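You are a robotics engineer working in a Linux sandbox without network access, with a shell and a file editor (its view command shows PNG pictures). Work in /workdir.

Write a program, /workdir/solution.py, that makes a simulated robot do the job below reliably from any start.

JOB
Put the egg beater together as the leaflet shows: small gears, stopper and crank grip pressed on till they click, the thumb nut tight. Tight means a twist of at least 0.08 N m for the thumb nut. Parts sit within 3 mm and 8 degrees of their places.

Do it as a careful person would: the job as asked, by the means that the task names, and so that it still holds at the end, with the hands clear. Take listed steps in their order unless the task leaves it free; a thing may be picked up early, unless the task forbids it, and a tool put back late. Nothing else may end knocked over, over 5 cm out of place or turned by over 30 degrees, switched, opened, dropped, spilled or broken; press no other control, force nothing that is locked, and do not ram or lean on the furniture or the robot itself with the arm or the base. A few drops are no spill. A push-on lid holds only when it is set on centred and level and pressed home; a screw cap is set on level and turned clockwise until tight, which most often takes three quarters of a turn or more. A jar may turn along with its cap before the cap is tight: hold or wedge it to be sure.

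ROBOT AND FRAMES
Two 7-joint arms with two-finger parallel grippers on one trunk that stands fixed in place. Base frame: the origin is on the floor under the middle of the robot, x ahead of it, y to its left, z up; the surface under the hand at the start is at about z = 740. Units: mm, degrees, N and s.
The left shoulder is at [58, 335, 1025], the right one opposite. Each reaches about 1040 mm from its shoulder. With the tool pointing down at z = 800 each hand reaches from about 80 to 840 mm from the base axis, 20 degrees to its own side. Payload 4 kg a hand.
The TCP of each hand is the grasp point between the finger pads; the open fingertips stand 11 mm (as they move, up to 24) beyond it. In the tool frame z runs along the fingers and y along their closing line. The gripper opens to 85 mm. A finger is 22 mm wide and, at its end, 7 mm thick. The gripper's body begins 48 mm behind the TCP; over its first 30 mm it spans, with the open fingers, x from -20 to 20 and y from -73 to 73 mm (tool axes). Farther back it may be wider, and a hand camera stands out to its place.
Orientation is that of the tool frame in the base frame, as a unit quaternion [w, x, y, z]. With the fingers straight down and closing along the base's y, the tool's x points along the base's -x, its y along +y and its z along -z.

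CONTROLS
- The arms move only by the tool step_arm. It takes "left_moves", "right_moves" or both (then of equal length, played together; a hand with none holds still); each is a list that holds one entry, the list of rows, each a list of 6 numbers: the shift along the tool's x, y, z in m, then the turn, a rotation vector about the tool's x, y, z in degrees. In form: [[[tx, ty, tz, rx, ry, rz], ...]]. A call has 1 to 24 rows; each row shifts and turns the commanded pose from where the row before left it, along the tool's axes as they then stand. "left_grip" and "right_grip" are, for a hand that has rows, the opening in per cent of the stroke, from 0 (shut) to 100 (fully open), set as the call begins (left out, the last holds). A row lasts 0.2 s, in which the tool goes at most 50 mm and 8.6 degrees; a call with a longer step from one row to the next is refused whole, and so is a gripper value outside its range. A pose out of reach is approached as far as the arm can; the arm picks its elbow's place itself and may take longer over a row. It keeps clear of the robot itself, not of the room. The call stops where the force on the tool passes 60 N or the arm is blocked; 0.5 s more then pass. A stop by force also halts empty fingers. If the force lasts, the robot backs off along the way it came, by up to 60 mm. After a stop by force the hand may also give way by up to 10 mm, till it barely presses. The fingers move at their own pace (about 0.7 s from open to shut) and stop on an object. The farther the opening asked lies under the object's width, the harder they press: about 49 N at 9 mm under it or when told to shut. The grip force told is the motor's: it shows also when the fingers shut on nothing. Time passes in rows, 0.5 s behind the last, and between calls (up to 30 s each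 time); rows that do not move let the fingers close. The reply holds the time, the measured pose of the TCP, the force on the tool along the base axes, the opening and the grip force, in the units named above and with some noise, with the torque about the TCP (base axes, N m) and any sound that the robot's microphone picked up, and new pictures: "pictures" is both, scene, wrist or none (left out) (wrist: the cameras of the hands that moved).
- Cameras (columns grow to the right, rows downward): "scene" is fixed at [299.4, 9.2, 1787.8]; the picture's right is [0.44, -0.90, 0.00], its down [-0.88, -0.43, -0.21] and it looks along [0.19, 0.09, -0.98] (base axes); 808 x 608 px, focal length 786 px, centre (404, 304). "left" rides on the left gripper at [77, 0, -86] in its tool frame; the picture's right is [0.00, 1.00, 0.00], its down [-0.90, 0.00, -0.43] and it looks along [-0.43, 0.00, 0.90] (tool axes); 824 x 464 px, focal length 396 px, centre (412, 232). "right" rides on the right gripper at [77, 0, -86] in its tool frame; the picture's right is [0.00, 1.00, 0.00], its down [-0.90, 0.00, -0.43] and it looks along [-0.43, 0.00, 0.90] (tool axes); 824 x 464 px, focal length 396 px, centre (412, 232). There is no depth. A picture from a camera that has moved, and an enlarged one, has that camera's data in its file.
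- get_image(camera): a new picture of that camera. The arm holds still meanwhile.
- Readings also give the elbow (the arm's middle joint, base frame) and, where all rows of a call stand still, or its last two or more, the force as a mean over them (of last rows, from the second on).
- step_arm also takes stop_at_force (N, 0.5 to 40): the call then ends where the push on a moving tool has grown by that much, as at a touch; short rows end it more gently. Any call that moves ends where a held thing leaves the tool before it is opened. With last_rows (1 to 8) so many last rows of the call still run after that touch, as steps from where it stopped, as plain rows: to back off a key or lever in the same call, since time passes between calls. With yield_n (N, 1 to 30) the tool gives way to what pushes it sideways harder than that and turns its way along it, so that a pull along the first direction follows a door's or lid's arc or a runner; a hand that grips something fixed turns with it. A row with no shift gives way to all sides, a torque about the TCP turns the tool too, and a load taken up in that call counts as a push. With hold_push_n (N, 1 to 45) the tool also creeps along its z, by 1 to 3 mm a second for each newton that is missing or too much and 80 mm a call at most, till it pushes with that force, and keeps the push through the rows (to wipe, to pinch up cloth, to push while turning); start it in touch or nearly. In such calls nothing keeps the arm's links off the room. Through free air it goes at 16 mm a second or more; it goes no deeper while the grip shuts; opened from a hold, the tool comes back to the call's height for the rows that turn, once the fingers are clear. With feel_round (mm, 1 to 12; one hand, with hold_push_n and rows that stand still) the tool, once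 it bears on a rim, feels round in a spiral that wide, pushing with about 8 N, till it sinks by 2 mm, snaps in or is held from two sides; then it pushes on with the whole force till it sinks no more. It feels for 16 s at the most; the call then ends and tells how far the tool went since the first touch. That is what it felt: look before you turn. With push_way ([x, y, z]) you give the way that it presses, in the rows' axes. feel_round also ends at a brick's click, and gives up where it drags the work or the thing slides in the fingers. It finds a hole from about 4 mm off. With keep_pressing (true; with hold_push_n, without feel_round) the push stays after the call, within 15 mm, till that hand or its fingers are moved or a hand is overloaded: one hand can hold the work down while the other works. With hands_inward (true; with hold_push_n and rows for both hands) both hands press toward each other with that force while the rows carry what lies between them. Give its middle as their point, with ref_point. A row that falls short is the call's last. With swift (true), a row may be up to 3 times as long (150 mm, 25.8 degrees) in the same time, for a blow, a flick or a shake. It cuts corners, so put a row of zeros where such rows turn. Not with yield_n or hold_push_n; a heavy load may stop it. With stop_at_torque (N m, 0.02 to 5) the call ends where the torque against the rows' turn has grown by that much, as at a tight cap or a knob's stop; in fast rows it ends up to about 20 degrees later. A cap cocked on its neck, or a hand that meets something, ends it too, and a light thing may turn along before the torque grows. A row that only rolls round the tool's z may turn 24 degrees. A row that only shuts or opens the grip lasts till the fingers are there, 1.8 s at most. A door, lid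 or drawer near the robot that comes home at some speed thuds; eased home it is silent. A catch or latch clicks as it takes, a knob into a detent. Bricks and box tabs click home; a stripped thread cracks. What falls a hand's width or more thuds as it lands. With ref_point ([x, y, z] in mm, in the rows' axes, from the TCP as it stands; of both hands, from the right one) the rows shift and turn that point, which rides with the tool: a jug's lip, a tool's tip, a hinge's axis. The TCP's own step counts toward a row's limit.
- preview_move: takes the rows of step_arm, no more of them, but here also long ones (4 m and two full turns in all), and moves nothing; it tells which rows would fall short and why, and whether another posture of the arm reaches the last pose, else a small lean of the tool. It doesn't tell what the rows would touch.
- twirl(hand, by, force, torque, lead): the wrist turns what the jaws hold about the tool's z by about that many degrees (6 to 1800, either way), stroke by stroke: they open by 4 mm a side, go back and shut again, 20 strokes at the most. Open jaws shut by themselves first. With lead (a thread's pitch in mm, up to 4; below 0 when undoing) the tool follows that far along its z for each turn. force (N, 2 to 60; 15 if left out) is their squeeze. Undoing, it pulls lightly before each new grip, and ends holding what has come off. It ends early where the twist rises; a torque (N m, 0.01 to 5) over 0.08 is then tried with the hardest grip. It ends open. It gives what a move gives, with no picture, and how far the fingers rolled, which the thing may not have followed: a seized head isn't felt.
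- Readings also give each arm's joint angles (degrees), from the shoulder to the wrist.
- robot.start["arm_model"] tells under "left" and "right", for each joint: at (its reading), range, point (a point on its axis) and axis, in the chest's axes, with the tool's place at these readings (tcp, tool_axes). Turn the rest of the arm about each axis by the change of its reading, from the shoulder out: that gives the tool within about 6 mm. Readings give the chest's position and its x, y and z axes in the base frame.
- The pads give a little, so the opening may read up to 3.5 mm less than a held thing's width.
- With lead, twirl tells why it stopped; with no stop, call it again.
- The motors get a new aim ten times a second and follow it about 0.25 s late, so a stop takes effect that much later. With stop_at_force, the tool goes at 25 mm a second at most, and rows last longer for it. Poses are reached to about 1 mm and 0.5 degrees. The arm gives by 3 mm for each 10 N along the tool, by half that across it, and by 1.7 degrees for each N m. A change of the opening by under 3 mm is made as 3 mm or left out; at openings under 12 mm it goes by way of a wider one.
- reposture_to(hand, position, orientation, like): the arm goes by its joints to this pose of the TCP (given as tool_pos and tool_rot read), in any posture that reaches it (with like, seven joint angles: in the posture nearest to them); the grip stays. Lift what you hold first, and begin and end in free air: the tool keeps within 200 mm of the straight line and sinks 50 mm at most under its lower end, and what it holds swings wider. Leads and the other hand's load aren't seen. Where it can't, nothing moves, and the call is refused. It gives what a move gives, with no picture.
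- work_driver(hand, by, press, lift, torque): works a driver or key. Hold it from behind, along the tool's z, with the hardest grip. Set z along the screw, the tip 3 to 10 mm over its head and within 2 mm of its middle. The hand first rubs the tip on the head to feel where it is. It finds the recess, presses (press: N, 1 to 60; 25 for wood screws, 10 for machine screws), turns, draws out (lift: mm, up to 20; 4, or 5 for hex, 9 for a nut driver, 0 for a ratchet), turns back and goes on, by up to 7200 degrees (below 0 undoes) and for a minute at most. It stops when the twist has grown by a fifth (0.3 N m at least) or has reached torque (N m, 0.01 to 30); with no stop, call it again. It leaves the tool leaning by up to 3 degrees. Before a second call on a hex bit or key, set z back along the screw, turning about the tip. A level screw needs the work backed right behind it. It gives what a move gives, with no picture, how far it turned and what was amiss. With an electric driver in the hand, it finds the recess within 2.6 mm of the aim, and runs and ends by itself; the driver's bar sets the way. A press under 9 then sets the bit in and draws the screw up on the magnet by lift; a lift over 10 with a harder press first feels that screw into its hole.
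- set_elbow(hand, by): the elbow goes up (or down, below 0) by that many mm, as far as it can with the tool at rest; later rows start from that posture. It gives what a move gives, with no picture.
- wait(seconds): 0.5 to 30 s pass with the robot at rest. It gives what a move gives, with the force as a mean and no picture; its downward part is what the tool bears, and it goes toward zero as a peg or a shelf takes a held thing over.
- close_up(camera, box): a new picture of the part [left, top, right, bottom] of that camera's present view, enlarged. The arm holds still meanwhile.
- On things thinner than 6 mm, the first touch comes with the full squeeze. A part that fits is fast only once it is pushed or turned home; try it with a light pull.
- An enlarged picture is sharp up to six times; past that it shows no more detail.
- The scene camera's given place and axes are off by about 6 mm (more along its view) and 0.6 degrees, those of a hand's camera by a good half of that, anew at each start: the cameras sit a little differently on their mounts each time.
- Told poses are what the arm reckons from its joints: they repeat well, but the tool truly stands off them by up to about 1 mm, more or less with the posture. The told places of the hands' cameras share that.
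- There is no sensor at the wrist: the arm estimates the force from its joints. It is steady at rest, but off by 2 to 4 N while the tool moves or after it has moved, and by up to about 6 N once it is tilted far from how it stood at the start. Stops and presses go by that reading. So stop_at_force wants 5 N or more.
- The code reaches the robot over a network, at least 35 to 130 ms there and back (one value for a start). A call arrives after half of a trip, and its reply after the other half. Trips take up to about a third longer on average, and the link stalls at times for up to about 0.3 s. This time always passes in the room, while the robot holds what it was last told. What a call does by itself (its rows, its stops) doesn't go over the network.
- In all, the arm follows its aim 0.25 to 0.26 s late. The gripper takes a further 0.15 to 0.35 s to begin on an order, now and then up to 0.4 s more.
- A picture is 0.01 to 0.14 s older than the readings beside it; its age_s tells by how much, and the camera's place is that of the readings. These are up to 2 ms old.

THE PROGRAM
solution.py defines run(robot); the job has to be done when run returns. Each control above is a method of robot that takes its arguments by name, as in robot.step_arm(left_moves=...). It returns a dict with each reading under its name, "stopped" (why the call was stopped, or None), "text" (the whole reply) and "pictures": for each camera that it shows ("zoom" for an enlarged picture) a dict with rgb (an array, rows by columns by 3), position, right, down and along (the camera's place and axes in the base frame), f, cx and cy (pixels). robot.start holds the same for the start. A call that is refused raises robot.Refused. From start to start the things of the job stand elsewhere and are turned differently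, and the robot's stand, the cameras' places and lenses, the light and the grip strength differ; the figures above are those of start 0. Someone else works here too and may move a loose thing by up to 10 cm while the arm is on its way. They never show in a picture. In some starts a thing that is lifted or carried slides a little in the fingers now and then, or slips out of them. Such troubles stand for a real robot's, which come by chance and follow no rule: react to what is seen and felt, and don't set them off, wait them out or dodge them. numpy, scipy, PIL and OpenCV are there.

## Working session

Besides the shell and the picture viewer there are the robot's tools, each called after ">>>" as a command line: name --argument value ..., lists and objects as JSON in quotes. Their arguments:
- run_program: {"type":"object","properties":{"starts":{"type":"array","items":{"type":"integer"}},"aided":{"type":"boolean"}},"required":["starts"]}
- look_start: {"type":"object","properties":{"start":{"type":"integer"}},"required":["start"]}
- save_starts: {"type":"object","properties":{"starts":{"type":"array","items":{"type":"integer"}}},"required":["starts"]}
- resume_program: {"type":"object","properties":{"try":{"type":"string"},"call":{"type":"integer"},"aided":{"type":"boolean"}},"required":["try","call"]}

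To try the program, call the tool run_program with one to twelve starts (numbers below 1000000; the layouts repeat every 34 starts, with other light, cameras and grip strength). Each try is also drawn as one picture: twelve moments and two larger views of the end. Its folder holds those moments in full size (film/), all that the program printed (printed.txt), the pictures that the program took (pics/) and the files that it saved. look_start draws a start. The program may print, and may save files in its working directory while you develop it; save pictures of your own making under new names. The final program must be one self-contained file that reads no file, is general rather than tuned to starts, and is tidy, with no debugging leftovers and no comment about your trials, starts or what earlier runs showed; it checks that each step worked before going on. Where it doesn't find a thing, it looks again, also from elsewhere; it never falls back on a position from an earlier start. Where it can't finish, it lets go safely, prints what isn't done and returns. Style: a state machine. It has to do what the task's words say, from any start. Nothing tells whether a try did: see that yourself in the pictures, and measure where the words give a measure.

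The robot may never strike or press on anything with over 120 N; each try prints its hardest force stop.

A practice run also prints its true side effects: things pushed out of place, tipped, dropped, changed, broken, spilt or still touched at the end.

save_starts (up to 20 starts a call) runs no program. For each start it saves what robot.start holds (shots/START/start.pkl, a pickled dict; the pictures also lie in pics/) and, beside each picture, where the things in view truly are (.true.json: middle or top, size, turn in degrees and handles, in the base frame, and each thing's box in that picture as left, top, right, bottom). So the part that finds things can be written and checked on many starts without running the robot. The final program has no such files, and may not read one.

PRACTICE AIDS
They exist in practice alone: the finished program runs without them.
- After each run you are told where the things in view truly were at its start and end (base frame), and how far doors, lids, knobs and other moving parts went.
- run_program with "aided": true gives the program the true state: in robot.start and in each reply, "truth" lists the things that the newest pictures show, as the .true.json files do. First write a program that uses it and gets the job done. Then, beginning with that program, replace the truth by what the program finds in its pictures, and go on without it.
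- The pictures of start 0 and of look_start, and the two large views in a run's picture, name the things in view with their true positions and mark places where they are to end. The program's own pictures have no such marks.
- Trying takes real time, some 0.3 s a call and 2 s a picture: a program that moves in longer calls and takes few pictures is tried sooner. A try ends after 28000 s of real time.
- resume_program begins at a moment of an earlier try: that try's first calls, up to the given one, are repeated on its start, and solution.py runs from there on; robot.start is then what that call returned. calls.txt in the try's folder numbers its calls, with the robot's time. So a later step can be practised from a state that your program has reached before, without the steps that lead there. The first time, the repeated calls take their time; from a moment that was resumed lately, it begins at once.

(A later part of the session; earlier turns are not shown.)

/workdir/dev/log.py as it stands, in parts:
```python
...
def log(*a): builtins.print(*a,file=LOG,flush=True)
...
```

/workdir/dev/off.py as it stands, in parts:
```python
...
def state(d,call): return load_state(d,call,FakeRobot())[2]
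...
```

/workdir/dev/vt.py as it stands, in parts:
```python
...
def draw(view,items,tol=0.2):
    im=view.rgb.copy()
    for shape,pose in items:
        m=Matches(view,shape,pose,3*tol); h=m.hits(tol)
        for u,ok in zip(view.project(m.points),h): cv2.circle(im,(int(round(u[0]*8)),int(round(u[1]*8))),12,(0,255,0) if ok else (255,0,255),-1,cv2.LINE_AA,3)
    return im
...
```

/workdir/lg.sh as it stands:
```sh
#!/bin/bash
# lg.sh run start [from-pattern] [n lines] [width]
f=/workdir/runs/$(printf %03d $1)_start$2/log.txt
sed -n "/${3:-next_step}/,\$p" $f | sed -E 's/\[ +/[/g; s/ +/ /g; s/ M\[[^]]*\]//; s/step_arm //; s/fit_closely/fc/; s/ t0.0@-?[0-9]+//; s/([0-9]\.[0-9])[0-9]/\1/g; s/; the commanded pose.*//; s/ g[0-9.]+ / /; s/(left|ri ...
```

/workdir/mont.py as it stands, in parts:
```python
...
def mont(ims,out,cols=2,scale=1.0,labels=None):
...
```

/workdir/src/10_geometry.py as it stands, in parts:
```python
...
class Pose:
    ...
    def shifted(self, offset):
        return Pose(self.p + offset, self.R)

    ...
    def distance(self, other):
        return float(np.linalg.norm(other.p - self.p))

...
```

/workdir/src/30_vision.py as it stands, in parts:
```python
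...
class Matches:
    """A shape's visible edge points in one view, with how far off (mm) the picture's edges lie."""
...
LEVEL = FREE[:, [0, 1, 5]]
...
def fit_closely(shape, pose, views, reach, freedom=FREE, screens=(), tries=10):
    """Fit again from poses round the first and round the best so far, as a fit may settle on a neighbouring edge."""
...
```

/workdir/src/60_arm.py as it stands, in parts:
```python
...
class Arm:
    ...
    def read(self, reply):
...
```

>>> resume_program --try "033_start76" --call 715 --aided true

```text
start 76: the program ran to its end; ended at 1238 s after 65 calls; force stops 0; side effects: none; picture: runs/038_start76/film.png
truly, at the start (base frame, mm): beater tub middle [606.0, 165.0, 788.0], turned 164.0 degrees; gear deck middle [601.0, 375.0, 774.0], turned 8.0 degrees; whisk head middle [428.0, -55.0, 767.0], turned 43.0 degrees; whisk head middle [465.0, -179.0, 767.0], turned 66.0 degrees; crank wheel middle [392.0, 311.0, 764.0], turned -18.0 degrees; steel collar middle [473.0, 167.0, 751.0], turned -115.0 degrees; small gear middle [352.0, -228.0, 754.0], turned -36.0 degrees; small gear middle [624.0, 35.0, 754.0], turned -126.0 degrees; thumb nut middle [665.0, -16.0, 756.0], turned -85.0 degrees; crank grip middle [575.0, -69.0, 758.0], turned 175.0 degrees; filler stopper middle [541.0, -128.0, 757.0], turned 81.0 degrees; whisk stand middle [609.0, -187.0, 782.0], turned -90.0 degrees; egg beater board middle [509.0, 48.0, 744.0], turned -90.0 degrees; egg beater leaflet middle [840.0, -117.0, 873.0], turned -90.0 degrees; red napkin middle [556.0, -522.0, 756.0], its own corners [[517.0, -550.0, 741.0], [461.0, -485.0, 741.0], [537.0, -426.0, 750.0], [666.0, -612.0, 741.0]], 27% lying open
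truly, at the end (base frame, mm): beater tub middle [608.0, 158.0, 788.0], turned 163.0 degrees; gear deck middle [612.0, 168.0, 848.0], turned 163.0 degrees; whisk head middle [570.0, 182.0, 810.0], turned 152.0 degrees; whisk head middle [654.0, 156.0, 810.0], turned -158.0 degrees; crank wheel middle [595.0, 173.0, 854.0], turned 163.0 degrees; steel collar middle [612.0, 168.0, 860.0], turned 87.0 degrees; small gear middle [654.0, 156.0, 843.0], turned 114.0 degrees; small gear middle [570.0, 182.0, 843.0], turned -29.0 degrees; thumb nut middle [612.0, 168.0, 873.0], turned -75.0 degrees; crank grip middle [557.0, 185.0, 874.0], turned 78.0 degrees; filler stopper middle [558.0, 226.0, 837.0], turned 174.0 degrees; red napkin middle [556.0, -522.0, 756.0], its own corners [[517.0, -550.0, 741.0], [461.0, -485.0, 741.0], [537.0, -426.0, 750.0], [666.0, -612.0, 741.0]], 27% lying open; egg bread half middle [380.0, -715.0, 748.0], turned -86.0 degrees; egg bread half middle [468.0, -715.0, 748.0], turned -93.0 degrees; egg carrier middle [575.0, 625.0, 770.0], turned -90.0 degrees; egg bread half middle [556.0, -715.0, 748.0], turned -88.0 degrees
The egg beater is put together.
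```

```bash
cd /workdir && ./lg.sh 38 76 "== check" 44 140 | grep -v "{'g': 100.0}\|{} ->"
```

```text
== check @723 t537 crank grip pressed on 
 fc deck v110,111 f3 [607.7 159.7 833. ] y164.3 d[-1.5 -3. 0. ] a0.9 ok 0.3
 fit deck v110,111 f4 [608.3 158.6 835.9] y164.3 d[0.5 -1.0 2.9] a0.0 ok 0.4
 find_large deck plate 0.8 [611.6 170.4 833.1] y163.4
 fc deck v112,113 f3 [611.5 170.5 833. ] y163.5 d[-0.0 0.0 0. ] a0.0 ok 0.6
 fit deck v112,113 f4 [611.7 170.8 835.1 ] y163.5 d[0.1 0.3 2.1 ] a0.0 ok 0.7
 rides_on_rim [611.5 171.5 836.3] y163.5
== reseat_deck @741 t553 crank grip pressed on 
 #743 l {'g': 47.1} -> [611.8 172.7 930.5] F[0.5 -0.3 -1.6] gap 40.0 
 #744 l {'stop_at_f': 9.0} -> [612.1 170.1 894.4] F[0.4 1.3 0.2] gap 40.0 
 #745 l {'g': 0.0} -> [612.4 171.4 894.3] F[0.5 1.2 -0.1] gap 29.6 
 #747 l {'stop_at_f': 8.0} -> [610.4 164.1 894.2] F[1.5 2.5 -0.9] gap 29.6 TOUCH 
 #748 l {'g': 47.1} -> [610. 161.7 894.3] F[1.3 1.7 -1.1] gap 40.4 
== check @749 t574 crank grip pressed on 
 fc deck v116,117 f3 [611.0 168.1 833. ] y163.2 d[1.7 5.3 0. ] a0.3 ok 0.7
 fit deck v116,117 f4 [611.0 168.0 833.0] y163.2 d[0. -0.0 0.0] a0.0 ok 0.7
 fc crank grip v116,117 f6 [554.6 179.8 857. ] t0.6@28 y-142.5 d[-1.6 -4.1 -1.1] a3.8 ok 0.8
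 track_crank 4.8
 fc crank wheel v116,117 f3 [611.6 167.3 837.0] y167.9 d[-0.0 0.0 0. ] a0.0 ok 0.8
== judge @755 t582 crank grip pressed on offset [0.4 -0.0] tilt 0.6 engaged True tight False
== review @755 t582 crank grip pressed on 
== look_it_over @755 t582 
 fc deck v118,119 f3 [611.3 167.7 833. ] y163.2 d[0.2 -0.3 0. ] a0.0 ok 0.9
 fit deck v118,119 f4 [611.3 167.7 833.2] y163.2 d[-0. -0. 0.2] a0.0 ok 0.9
 track_crank 4.9
== set_crank @761 t590 
 #763 l {'g': 38.8} -> [554.4 179.7 932.3] F[0.1 -0.1 -0.9] gap 33.2 
 fc deck v120 f3 [611.3 168.0 833. ] y163.1 d[0.0 0.3 0. ] a0.1 ok 1.0
 fit deck v120 f4 [611.2 168.1 832.7] y163.1 d[-0.1 0.1 -0.2] a0.0 ok 1.0
 #765 l {'stop_at_f': 9.0} -> [554.6 179.8 896. ] F[0.9 0.4 0. ] gap 33.2 
 #766 l {'g': 28.2} -> [554.5 179.8 896. ] F[1. 0.4 -0.1] gap 24.0 
 #771 l {'g': 38.8} -> [555.4 185.5 896.9] F[0.4 0.6 -1.9] gap 33.2 
== look_it_over @772 t604 
 fc deck v121,122 f3 [611.4 168.4 833. ] y163.1 d[0.2 0.2 0. ] a0.0 ok 0.8
 fit deck v121,122 f4 [611.4 168.4 833.0] y163.1 d[-0. -0.0 0.0] a0.0 ok 0.8
 track_crank 0.4
 fit whisk with its gear v121,122 f3 [568.8 180.2 833.0] y89.5 d[0.5 0.0 0. ] a2.2 ok 0.4
 fit whisk with its gear v121,122 f3 [653.3 156.2 833.0] y174.9 d[-0.8 1.9 0. ] a2.4 ok 0.6
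 fit stopper v121,122 f3 [556.9 226.3 828.0] y106.9 d[0.5 -0.2 0. ] a0.8 ok 0.6
 fit crank wheel v121,122 f3 [611.6 167.5 837.0] y163.5 d[0.0 0.0 0. ] a0.0 ok 0.7
 fit collar v121,122 f3 [611.6 168.5 856.4] y-149.4 d[-0.3 -0.3 0. ] a0.1 ok 0.7
 fit thumb nut v121,122 f3 [611.5 168.2 865.0] y11.0 d[-0.4 0.0 0. ] a0.4 ok 0.8
 fit crank grip v121,122 f3 [556.1 184.7 857.0] y163.1 d[0.1 0.7 0. ] a0.0 ok 0.8
== finish @778 t612 
```

```bash
cd /workdir && cat > /tmp/t10.py <<'EOF'
exec(open('/workdir/dev/off.py').read())
out=[]
for d in sorted(glob.glob('/workdir/runs/033_*')+glob.glob('/workdir/runs/030_*')+glob.glob('/workdir/runs/029_*'))[int(sys.argv[1])::2]:
    txt=open(d+'/log.txt').read()
    m=re.findall(r'== judge @(\d+) t\d+ deck',txt)
    if not m: continue
    job=state(d,int(m[-1])); V=job.views; tub=job.work.steps[0].part; deck=job.part
    sc=[(deck.shape,deck.pose)]
    t=[t for t in V[-1].truth or [] if t['name']=='beater tub']
    pose,merit=fit_closely(tub.shape,tub.pose,V,4.0,LEVEL,sc,4)
    n=sum(len(Matches(v,tub.shape,pose,1.0,sc).points) for v in V)
    wrong=[fit_closely(tub.shape,tub.pose.shifted(tub.pose.R@o),V,4.0,LEVEL,sc,4) for o in ((10,0,0),(-10,0,0),(0,10,0),(0,-10,0),(25,0,0),(0,-25,0))]
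    print(d[-11:],n,round(merit,2),(pose.p[:2]-t[0]['centre'][:2]).round(1) if t else '',[round(w[1],2) for w in wrong if w[0].distance(pose)>4],flush=True)
    if '033_start76' in d or '033_start97' in d: mont([draw(v,[(tub.shape,pose)],0.6) for v in V],f'/workdir/v/tub{d[-2:]}.png',2,0.75,[v.n for v in V])
EOF
(OMP_NUM_THREADS=1 python3 /tmp/t10.py 0 & OMP_NUM_THREADS=1 python3 /tmp/t10.py 1; wait) 2>&1 | sort
```

```text
/029_start1 160 0.49 [-0.8 -1.7] [0.31, 0.37, 0.44, 0.14, 0.22]
/029_start2 168 0.39 [-0.6  0.5] [0.33, 0.46, 0.39, 0.17, 0.11]
/029_start6 159 0.5 [0.1 0.2] [0.34, 0.51, 0.38, 0.19, 0.22]
/029_start7 157 0.4 [0.7 0.2] [0.48, 0.3, 0.46, 0.19, 0.2]
/030_start9 163 0.55 [-0.5  0.1] [0.57, 0.3, 0.43, 0.28, 0.11]
029_start15 162 0.48 [-4.5  0.8] [0.36, 0.42, 0.4, 0.18, 0.17]
029_start18 171 0.44 [ 3.  -2.6] [0.39, 0.32, 0.25, 0.2, 0.15]
029_start25 159 0.47 [-0.7  2.3] [0.35, 0.4, 0.42, 0.34, 0.21, 0.17]
029_start28 138 0.61 [-6.8 -0.3] [0.3, 0.28, 0.57, 0.22, 0.16]
029_start30 168 0.5 [0.3 0. ] [0.31, 0.33, 0.32, 0.41, 0.17, 0.21]
029_start45 85 0.49 [-3.4  0.5] [0.38, 0.55, 0.55, 0.1, 0.35]
030_start12 160 0.53 [1.3 0.5] [0.53, 0.41, 0.35, 0.46, 0.17, 0.25]
030_start13 160 0.48 [2.6 0. ] [0.3, 0.4, 0.4, 0.42, 0.18, 0.19]
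030_start14 172 0.51 [-1.2 -2.5] [0.39, 0.38, 0.42, 0.18, 0.21]
030_start19 173 0.44 [1.4 0.4] [0.36, 0.42, 0.21, 0.26]
030_start20 193 0.57 [4.5 1.7] [0.31, 0.41, 0.49, 0.21, 0.34]
030_start21 197 0.6 [-5.9 -0.1] [0.56, 0.48, 0.26, 0.33, 0.21]
030_start22 99 0.51 [ 2.3 -0.1] [0.32, 0.3, 0.5, 0.12, 0.27]
030_start24 166 0.46 [-1.4 -0.8] [0.42, 0.48, 0.15, 0.18]
030_start27 99 0.47 [ 2.7 -0.1] [0.29, 0.57, 0.5, 0.13, 0.21]
033_start71 161 0.47 [0.2 0.4] [0.34, 0.4, 0.41, 0.23, 0.2]
033_start72 98 0.51 [1.7 1.8] [0.39, 0.32, 0.53, 0.14, 0.26]
033_start76 97 0.53 [-1.2 -0.4] [0.22, 0.52, 0.43, 0.53, 0.12, 0.11]
033_start78 181 0.53 [ 1.6 -0.7] [0.54, 0.34, 0.4, 0.22, 0.35]
033_start79 97 0.48 [-0.1 -0.4] [0.28, 0.43, 0.6, 0.62, 0.07, 0.39]
033_start89 160 0.55 [-1.5 -1.3] [0.38, 0.42, 0.46, 0.23, 0.16]
033_start91 161 0.47 [1.1 1. ] [0.28, 0.38, 0.42, 0.16, 0.17]
033_start97 159 0.5 [-0.2  0.2] [0.32, 0.47, 0.27, 0.28, 0.18, 0.17]
33_start100 96 0.57 [-0.6 -0.6] [0.56, 0.47, 0.34, 0.25, 0.16]
33_start101 156 0.51 [2.1 2.5] [0.47, 0.46, 0.37, 0.53, 0.18, 0.24]
```

View /workdir/v/tub76.png

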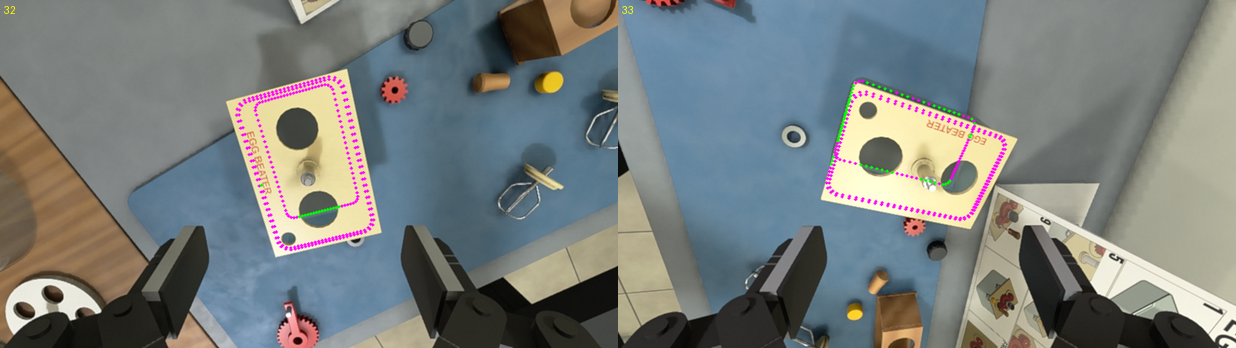

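```bash
cd /workdir; ls; wc -l src/*.py; cat build.sh
```

```text
__pycache__
build.sh
dev
lay.py
lg.sh
mont.py
pics
resume.sh
runs
shots
solution.py
src
start0
tr.sh
v
   108 src/10_geometry.py
   210 src/20_shapes.py
   335 src/30_vision.py
   223 src/40_kit.py
    53 src/45_gripper.py
   106 src/50_world.py
   273 src/60_arm.py
   172 src/65_finding.py
    55 src/70_views.py
   166 src/72_lookout.py
   277 src/75_planning.py
   208 src/80_steps.py
   529 src/90_assembly.py
  2715 total
#!/bin/bash
# usage: build.sh [dev files...]
cd /workdir; cat src/*.py "$@" > solution.py; python3 -m py_compile solution.py && wc -l solution.py
```

```bash
cd /workdir; cat src/90_assembly.py | head -520
```

```text
# ---------------------------------------------------------------------------
# The state machine
# ---------------------------------------------------------------------------

class Assembly:
    """Each state is a method that returns the next one; trouble in any of them leads to recover."""

    HOVER = 9.0
    MOST_SETBACKS = 8
    PROBES = np.vstack([np.zeros(3), ring(1.0, 0.0, 6), np.zeros(3), ring(2.0, 0.0, 12)])
    ROUND = 7
    TURN = 120
    STEADYING_FORCE = 10.0

    def __init__(self, robot):
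        self.robot = robot
        self.world = World()
        self.arms = [Arm(robot, side, self.world) for side in ("left", "right")]
        self.arms[0].partner, self.arms[1].partner = self.arms[::-1]
        self.lookout = Lookout(self.world, self.arms)
        self.work = Work(self.world, self.lookout)
        self.step = self.work.steps[1]
        self.calibrated = self.relaying = self.on_the_work = self.deck_just_found = self.looked_over = False
        self.plan = self.goal = self.trouble = None
        self.twins, self.probes, self.views, self.doubts = [], [], [], []
        self.crank_settings = 0

    def run(self):
        self.go_on(self.survey)

    def go_on(self, state):
        while state is not None:
            try:
                state = state()
            except (Trouble, self.robot.Refused) as trouble:
                self.trouble = trouble
                state = self.recover

    @property
    def part(self):
        return self.step.part

    @property
    def arm(self):
        return self.plan.arm

    # Getting to know the table

    def survey(self):
        self.lookout.survey()
        self.work.step_for(TUB).part = self.world.the(TUB)
        return self.calibrate

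    def calibrate(self):
        for arm in self.arms[::-1]:
            self.lookout.calibrate(arm)
        self.calibrated = True
        return self.take_stock

    def look_afresh(self):
        self.work.find()
        return self.search_table if self.part in self.world.things else self.search_seat

    def search_seat(self):
        """A part that has been lost may have come to lie in its place."""
        step = self.step
        step.part, self.twins = Thing(step.kind, self.work.seat(step).raised(step.rest)), []
        if not self.lookout.inspect(step.part, 20.0):
            return self.search_table
        self.world.things.append(step.part)
        return self.judge

    def search_table(self):
        self.lookout.look_afresh(self.part)
        return self.take_stock

    def take_stock(self):
        self.lookout.take_stock([step.kind for step in self.work.steps if not step.done])
        return self.next_step

    # Fetching a part

    def next_step(self):
        self.step, self.on_the_work = next((step for step in self.work.steps if not step.done), None), False
        if self.step is None:
            return self.look_it_over
        seat = self.work.seat(self.step)
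        loose = self.world.loose(self.step.kind)
        if not loose:
            raise Trouble(f"no loose {self.step.kind.name} is to be seen")
        self.step.part, *self.twins = sorted(loose, key=lambda thing: thing.pose.distance(seat))
        return self.locate

    def locate(self):
        if not (self.lookout.inspect(self.part, 8.0) or self.lookout.inspect(self.part, 35.0)):
            raise Trouble(f"the {self.part.kind.name} is not where it was")
        return self.judge if self.work.has_caught(self.step) else self.choose_grasp

    def target(self):
        step, work, rise = self.step, self.work, self.step.entry + self.HOVER
        if step.kind is DECK:
            work.face_tub()
            return Target(work.seat(step), step.period, rise)
        marks = work.base.pose.apply(DECK.shape.points)
        if work.hangs_in_hole(step):
            return Target(work.seat(step, self.part.pose), 360, rise, marks)
        return Target(work.seat(step), step.period, rise, marks)

    def choose_grasp(self):
        step, planner = self.step, Planner(self.part, self.arms, self.step.grasps_tried)
        self.part.pose, self.on_the_work = planner.pose, False
        target = self.target()
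        direct, relay = planner.to(target), None
        if direct is None or (direct.cost > 7.0 and not self.relaying):
            relay = planner.by_way_of_mat(target, np.inf if direct is None else direct.cost - 1.0)
        if direct is None and relay is None:
            if not self.twins:
                raise Trouble(f"the {step.kind.name} cannot be taken as it lies")
            step.part = self.twins.pop(0)
            return self.locate
        self.plan, self.relaying = relay or direct, relay is not None
        return self.sight_tub if step.kind is DECK and not self.relaying else self.pick

    def sight_tub(self):
        """Measure the tub with the arm that will bring the deck, which then hides it."""
        arm, tub = self.arm, self.work.base
        arm.travel((self.plan.goal @ self.plan.holding).raised(50.0), opening=STROKE)
        pose, merit = fit_closely(tub.shape, tub.pose, [arm.look()], 5.0, LEVEL, self.world.screens(tub.middle))
        if merit > PLAIN:
            tub.pose = pose
        elif self.world.shelf(self.part.pose.p) is None:
            raise Trouble("the tub is not where it was")
        return self.pick

    def pick(self):
        arm, plan, part = self.arm, self.plan, self.part
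        tool = part.pose @ plan.taking
        self.step.grasps_tried.append((arm, tool))
        arm.travel(backed(tool, STAND_OFF), [tool, tool.shifted(plan.way_out * STAND_OFF)], plan.grasp.opening)
        view, screens = arm.look(part.middle, part.shape.radius + 6.0), self.world.screens(part.middle, (part,))
        pose, merit = fit_closely(part.shape, part.pose, [view], 3.0, across(view, part.pose), screens, 4)
        if merit > 0.4:
            part.pose, tool = pose, pose @ plan.taking
        elif self.world.shows(part, view.camera.p) > 0.6:
            raise Trouble(f"the {part.kind.name} is not where it was")

        arm.go([backed(tool, 22.0)], 12.0)
        for _ in range(2):
            if arm.tool.distance(tool) > 1.2:
                arm.touch(tool, 3.0, 9.0)
        if arm.tool.distance(tool) > 2.5:
            raise Trouble(f"the fingers met something on their way to the {part.kind.name}")
        arm.set_gap(0.0)
        if not plan.grasp.hold.fills(arm.gap):
            raise Trouble(f"the fingers missed the {part.kind.name}")

        error = arm.tool.inverse() @ tool
        arm.load = Thing(part.kind, plan.holding.inverse().shifted(error.p * (1.0, 0.0, 1.0)))
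        self.world.things.remove(part)
        if self.step.fastening and self.work.offset(self.step)[0] < 6.0 and self.world.shelf(part.pose.p):
            if self.is_engaged():
                return self.leave_in_place
        if self.work.hangs_in_hole(self.step):
            upright = self.work.seat(self.step, part.pose) @ arm.load.pose.inverse()
            arm.go([upright.raised(10.0), upright.raised(STAND_OFF)], 4.0)
        else:
            arm.go([arm.tool.shifted(plan.way_out * STAND_OFF)], 10.0)
        self.probes = list(self.PROBES[:self.ROUND] if part.kind is DECK else self.PROBES)
        return self.lay_down if self.relaying else self.carry

    # Handling the held part

    def require_hold(self):
        if not self.plan.grasp.hold.fills(self.arm.gap):
            raise Trouble(f"the {self.part.kind.name} has slipped out of the fingers")

    def measure_load(self):
        """See how the part sits in the fingers; the picture, if it shows there."""
        arm, part = self.arm, self.part
        self.require_hold()
        part.pose = arm.tool @ arm.load.pose
        view = arm.look(part.middle - UP * 8.0, part.shape.radius + 14.0)
        pose, merit = fit_held(part.shape, part.pose, view)
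        if merit < 0.4:
            return None
        part.pose, arm.load.pose = pose, arm.tool.inverse() @ pose
        return view

    def height(self):
        """How far the held part is above its goal."""
        return float((self.arm.tool @ self.arm.load.pose).p[2] - self.goal.p[2])

    def lower(self, tool, height, stride):
        """Lower the held part, pushing on past light touches, till it is nearly down at a height."""
        for force in (8.0, 8.0, 12.0):
            touched = self.arm.touch(tool, stride, force)
            self.require_hold()
            if not touched or self.height() < height + 1.3:
                return

    def is_engaged(self):
        """Lift the held part a little. If the deck comes along, the part has taken hold, and is set back."""
        arm, low = self.arm, self.arm.tool
        arm.go([low.raised(4.0)], 4.0)
        self.part.pose = arm.tool @ arm.load.pose
        self.step.engaged = self.work.has_risen(arm.look(), self.part)
        if self.step.engaged:
            arm.touch(low, 1.2, 8.0)
        return self.step.engaged

    def let_go(self):
        arm = self.arm
        self.part.pose, arm.load = arm.tool @ arm.load.pose, None
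        self.world.things.append(self.part)
        arm.set_gap(self.plan.grasp.hold.width + PLAY)
        arm.withdraw()

    def lay_down(self):
        """Lay the part on the mat, to take it anew."""
        arm, self.goal = self.arm, self.plan.goal
        tool = self.goal @ arm.load.pose.inverse()
        arm.travel(tool.raised(25.0), [tool])
        self.measure_load()
        self.lower((self.goal @ arm.load.pose.inverse()).raised(-15.0), 0.0, 2.0)
        self.let_go()
        return self.locate

    # Putting the part in its place

    def carry(self):
        arm = self.arm
        tool = self.work.seat(self.step, self.plan.goal) @ arm.load.pose.inverse()
        arm.travel(tool.raised(self.step.entry + self.HOVER), [tool])
        return self.align

    def align(self):
        """Measure the part and its seat with one camera from one place, so that the arm's errors drop out."""
        arm, step, work = self.arm, self.step, self.work
        near = self.measure_load()
        if near is None:
            raise Trouble(f"the {step.kind.name} does not show in the fingers")
        wide = near if step.kind is DECK else arm.look()
        if not (work.track([wide], held=self.part) or self.deck_just_found):
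            self.count_setback()
            work.find()
            self.deck_just_found = True
            return self.carry
        self.deck_just_found = False
        work.track_host(step, [near if step.host.kind is WHISK else wide])
        self.goal = work.seat(step, self.part.pose)
        tool = self.goal @ arm.load.pose.inverse()
        if self.world.clearance([tool.raised(step.catch / 2)], self.plan.grasp.skin)[0] < 0.0:
            raise Trouble(f"the {step.kind.name} has slid too far in the fingers")
        arm.settle(tool.raised(step.entry + 3.0))
        return self.set_down

    def set_down(self):
        """Lower the part; where it bears on the rim, lift it and try a little to the side."""
        arm, step = self.arm, self.step
        arm.heard_click, over = False, step.mouth + 2.5
        probes, self.probes = self.probes[:self.ROUND], self.probes[self.ROUND:]
        for probe in probes:
            tool = self.goal.shifted(probe * (1.3 + step.play)) @ arm.load.pose.inverse()
            if self.height() > over + 2.0:
                self.lower(tool.raised(over), over, 3.0)
            if self.height() > over + 2.0:
                break
            arm.settle(tool.raised(over))
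            self.lower(tool.raised(step.rest - 4.5), step.rest, 1.2)
            if step.rest - 3.8 < self.height() < step.catch or (step.fastening == "screw" and self.is_engaged()):
                step.engaged |= arm.heard_click and step.fastening == "press"
                return self.leave_in_place
            arm.go([tool.raised(over)], 4.0)
        if not self.probes:
            raise Trouble(f"the {step.kind.name} does not go into its place")
        return self.sight_crank if step.host.kind is WHEEL else self.carry

    def sight_crank(self):
        """The crank may have been pushed aside, and the held part hides it from above."""
        views = self.lookout.views_round(self.step.host.part)
        self.work.track(views)
        self.work.track_crank(views)
        return self.carry

    def leave_in_place(self):
        self.let_go()
        self.on_the_work = True
        return self.check

    def check(self):
        """See where the part has come to lie; look closely if it doesn't seem right."""
        step, part, work = self.step, self.part, self.work
        self.views = views = self.lookout.views_round(part)
        if not work.track(views, part):
            work.find(part)
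            self.views = views = self.lookout.views_round(part)
        if work.rides_on_rim(views, part):
            return self.reseat_deck
        pose, merit = fit_closely(part.shape, part.pose, views, 3.0, FREE, work.screens(part))
        if merit > PLAIN:
            part.pose = pose
        work.track_crank(views, part)
        work.track_host(step, views)
        if merit > PLAIN and (work.has_caught(step) if step.fastening else work.is_home(step)):
            return self.judge
        if step.engaged:
            part.pose = work.seat(step, part.pose).raised(float(np.clip(work.offset(step)[1], 0.0, step.rest)))
        elif not (self.lookout.inspect(part, 20.0) or self.lookout.inspect(part, 55.0)):
            self.on_the_work = False
            raise Trouble(f"the {part.kind.name} is not to be seen in its place")
        return self.judge

    def judge(self):
        """Decide from where the part lies what it needs next."""
        step, work = self.step, self.work
        if step.clicked or (work.is_home(step) and (step.tight or not step.fastening)):
            work.build_in(step)
            return self.review
        if not (step.fastening and work.has_caught(step)):
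            self.count_setback()
            return self.choose_grasp
        self.on_the_work = True
        step.fastenings_tried += 1
        if step.fastenings_tried <= 3:
            return self.press if step.fastening == "press" else self.tighten
        self.doubts.append(step.name)
        work.build_in(step)
        return self.review

    def review(self):
        """A whisk that has been knocked out of its hole has to be put in again."""
        work, self.on_the_work = self.work, False
        for step in work.free_whisks():
            part = step.part
            if fit(part.shape, part.pose, self.views, 2.0, LEVEL, work.screens(part))[1] > PLAIN:
                continue
            found = self.lookout.inspect(part, 25.0)
            if found and work.is_home(step):
                work.build_in(step)
                continue
            step.done = part.built_in = False
            step.setbacks += 1
            if not found:
                self.world.things.remove(part)
        return self.next_step

    @staticmethod
    def reach_first(options, way):
        """Bring the first arm that can to the start of its way; way gives the poses and the opening for an option."""
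        for arm, tool in options[:40:5]:
            with contextlib.suppress(OutOfReach):
                (start, *onward), opening = way(tool)
                arm.travel(start, onward, opening)
                return arm, tool
        raise OutOfReach("no arm reaches the part on the work")

    def press(self):
        """Press the part home with shut fingertips, harder and harder, till it clicks."""
        arm, tool = self.reach_first(plan_presses(self.arms, self.part, self.step.host.part),
                                     lambda pose: ([pose.raised(25.0), pose], 0.0))
        arm.heard_click = False
        arm.go([tool.raised(6.0)], 6.0)
        arm.touch(tool.raised(-2.0), 1.5, 6.0)
        arm.press(further=3.0 * (self.step.fastenings_tried > 1))
        self.step.engaged = arm.heard_click
        arm.set_gap(2 * PLAY)
        arm.go([arm.tool.raised(35.0)], 7.0)
        return self.check

    def tighten(self):
        """Turn the nut down in strokes, bearing on it so that the tub doesn't turn along, till it takes a twist."""
        nut, step, hold = self.part, self.step, NUT.holds[0]
        opening = hold.width + PLAY

        def tool_at(grip, turned):
            return Pose((*self.work.seat(step).p[:2], nut.pose.p[2])).spun(-turned) @ grip

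        arm, grip = self.reach_first(plan_strokes(self.arms, nut, hold, self.TURN), lambda grip: (
            [tool_at(grip, 0).raised(30.0)] + [tool_at(grip, self.TURN * k / 2) for k in range(3)], opening))

        def stroke(start, by, pace, **options):
            """Take the nut, turn it, and tell how far that went and what twist it then bore."""
            poses = [tool_at(grip, start + by * share) for share in np.linspace(0, 1, 1 + math.ceil(by / pace))]
            arm.settle(poses[0])
            arm.set_gap(0.0)
            if not hold.fills(arm.gap):
                raise Trouble("the fingers missed the thumb nut")
            arm.bear_down([row_between(a, b) for a, b in zip(poses, poses[1:])] + [STILL] * 3,
                          self.STEADYING_FORCE, **options)
            went, twist = poses[0].angle(arm.tool), arm.twist
            nut.pose = nut.pose.raised(-min(THREAD_PITCH * went / 360, max(self.work.offset(step)[1], 0.0)))
            arm.set_gap(opening)
            arm.go([tool_at(grip, start + went * share) for share in np.linspace(1, 0, 2 + int(went / 8))])
            return went, twist

        idle_twists = []
        for count in range(round((max(self.work.offset(step)[1], 0.0) / THREAD_PITCH + 2.5) * 360 / self.TURN)):
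            if count % 4 == 0:
                self.work.track([arm.look()], nut)
            went, twist = stroke(0, self.TURN, 8.0, stop_at_torque=0.3)
            if went > self.TURN - 4.0:
                idle_twists.append(twist)
            elif self.work.offset(step)[1] < 2.0:
                least = 0.22 + float(np.median(idle_twists[:8] or [0.0]))
                step.tight = all(stroke(0, 12, 1.0)[1] > least for _ in range(2))
                if step.tight:
                    break
        arm.withdraw()
        return self.check

    def reseat_deck(self):
        """Take the deck by its post, or by the nut on that, and let it down where it last sat in the tub."""
        work, deck, nut = self.work, self.work.base, self.work.step_for(NUT)
        self.count_setback()
        handle, hold = (nut.part, NUT.holds[0]) if nut.done or nut is self.step else (deck, THREAD_HOLD)
        post, back = Pose(handle.pose.p), work.deck_seat @ deck.pose.inverse()
        arm, grip = self.reach_first(plan_strokes(self.arms, handle, hold), lambda grip: (
            [post.raised(35.0) @ grip, post @ grip, back @ post @ grip], hold.width + PLAY))
        if not arm.touch(post @ grip, 3.0, 9.0):
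            arm.set_gap(0.0)
            if hold.fills(arm.gap):
                seated = back @ arm.tool
                arm.go([arm.tool.raised(2.0), seated.raised(9.0)], 4.0)
                arm.touch(seated.raised(-2.0), 1.2, 8.0)
                work.move(work.deck_seat, self.part)
            arm.set_gap(hold.width + PLAY)
        arm.withdraw()
        return self.check

    def set_crank(self):
        """Take the crank by its grip, loosely, and bring it round to where the leaflet shows it."""
        work, step, hold = self.work, self.work.step_for(GRIP), GRIP.holds[0]
        self.crank_settings += 1
        turned, spin = work.crank_turn(), Pose(R=work.step_for(WHEEL).part.pose.R)

        def tool_at(grip, share):
            return work.seat(step.host).spun(share * turned) @ Pose(step.seat) @ grip

        options = [(arm, spin.inverse() @ grip) for arm, grip in plan_strokes(self.arms, step.part, hold)]
        arm, grip = self.reach_first(
            [(arm, grip) for arm, grip in options if abs(grip.R[1, 1]) > 0.85],
            lambda grip: ([tool_at(grip, 1).raised(35.0), tool_at(grip, 1), tool_at(grip, 0)], hold.width + PLAY))
        work.track([arm.look()])
        if not arm.touch(tool_at(grip, 1), 3.0, 9.0):
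            arm.set_gap(hold.width + 1.0)
            arm.go([tool_at(grip, share) for share in np.linspace(1, 0, 5)], 1.0)
            arm.settle(tool_at(grip, 0))
            arm.set_gap(hold.width + PLAY)
        arm.withdraw()
        return self.look_it_over

    # Ending, well or badly

    def count_setback(self):
        self.step.setbacks += 1
        if self.step.setbacks > self.MOST_SETBACKS:
            raise Trouble("too many tries have failed")

    def free_hands(self):
        """Lay down what is still held, and take open fingers away from everything."""
        for arm in self.arms:
            if arm.load is not None and self.plan.grasp.hold.fills(arm.gap):
                with contextlib.suppress(Trouble, self.robot.Refused):
                    self.plan.goal = plan_laying_down(arm, self.plan.grasp)
                    self.lay_down()
            if arm.load is not None and self.plan.grasp.hold.fills(arm.gap):
                arm.touch(arm.tool.raised(TABLE - arm.tool.p[2]), 4.0, 8.0)
            arm.load = None
            if arm.tool.p[2] < MAT + 200.0:
                arm.set_gap(min(arm.gap + PLAY, STROKE))
                arm.withdraw()

    def recover(self):
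        step = self.step or self.work.steps[-1]
        step.setbacks += 1
        if step.setbacks > self.MOST_SETBACKS + 2:
            return self.finish
        self.free_hands()
        self.relaying = False
        if step.setbacks > self.MOST_SETBACKS:
            return self.finish
        if self.step is None:
            return self.look_it_over
        if not self.calibrated:
            return self.survey
        if self.on_the_work:
            return self.check
        return self.next_step if isinstance(self.trouble, OutOfReach) and step.setbacks < 3 else self.look_afresh

    def look_it_over(self):
        """Make sure that later steps have left the earlier ones as they were."""
        work = self.work
        views = self.lookout.views_round(work.base, distance=110.0)
        if not work.track(views) or work.rides_on_rim(views):
            self.doubts.append(work.steps[1].name)
        work.track_crank(views)
        if abs(work.crank_turn()) > 2.0 and self.crank_settings < 2:
            return self.set_crank
        if abs(work.crank_turn()) > 7.0:
            self.doubts.append("crank as the leaflet shows it")
        for step in work.steps[2:]:
            part = step.part
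            part.pose, _ = fit(part.shape, part.pose, views, 2.0, LEVEL, work.screens(part))
            hits = np.concatenate([Matches(view, part.shape, part.pose, 2.4, work.screens(part)).hits(0.8)
                                   for view in views])
            if not work.is_home(step) or (len(hits) > 40 and hits.mean() < LIKELY):
                self.doubts.append(step.name)
        self.looked_over = True
        return self.finish

    def finish(self):
        for arm in self.arms:
            with contextlib.suppress(Trouble, self.robot.Refused):
                arm.go_home()
        left = [step.name for step in self.work.steps if not step.done]
        if left:
            print(f"Not done: {'; '.join(left)}. The last trouble: {self.trouble}.")
        elif not self.looked_over:
```

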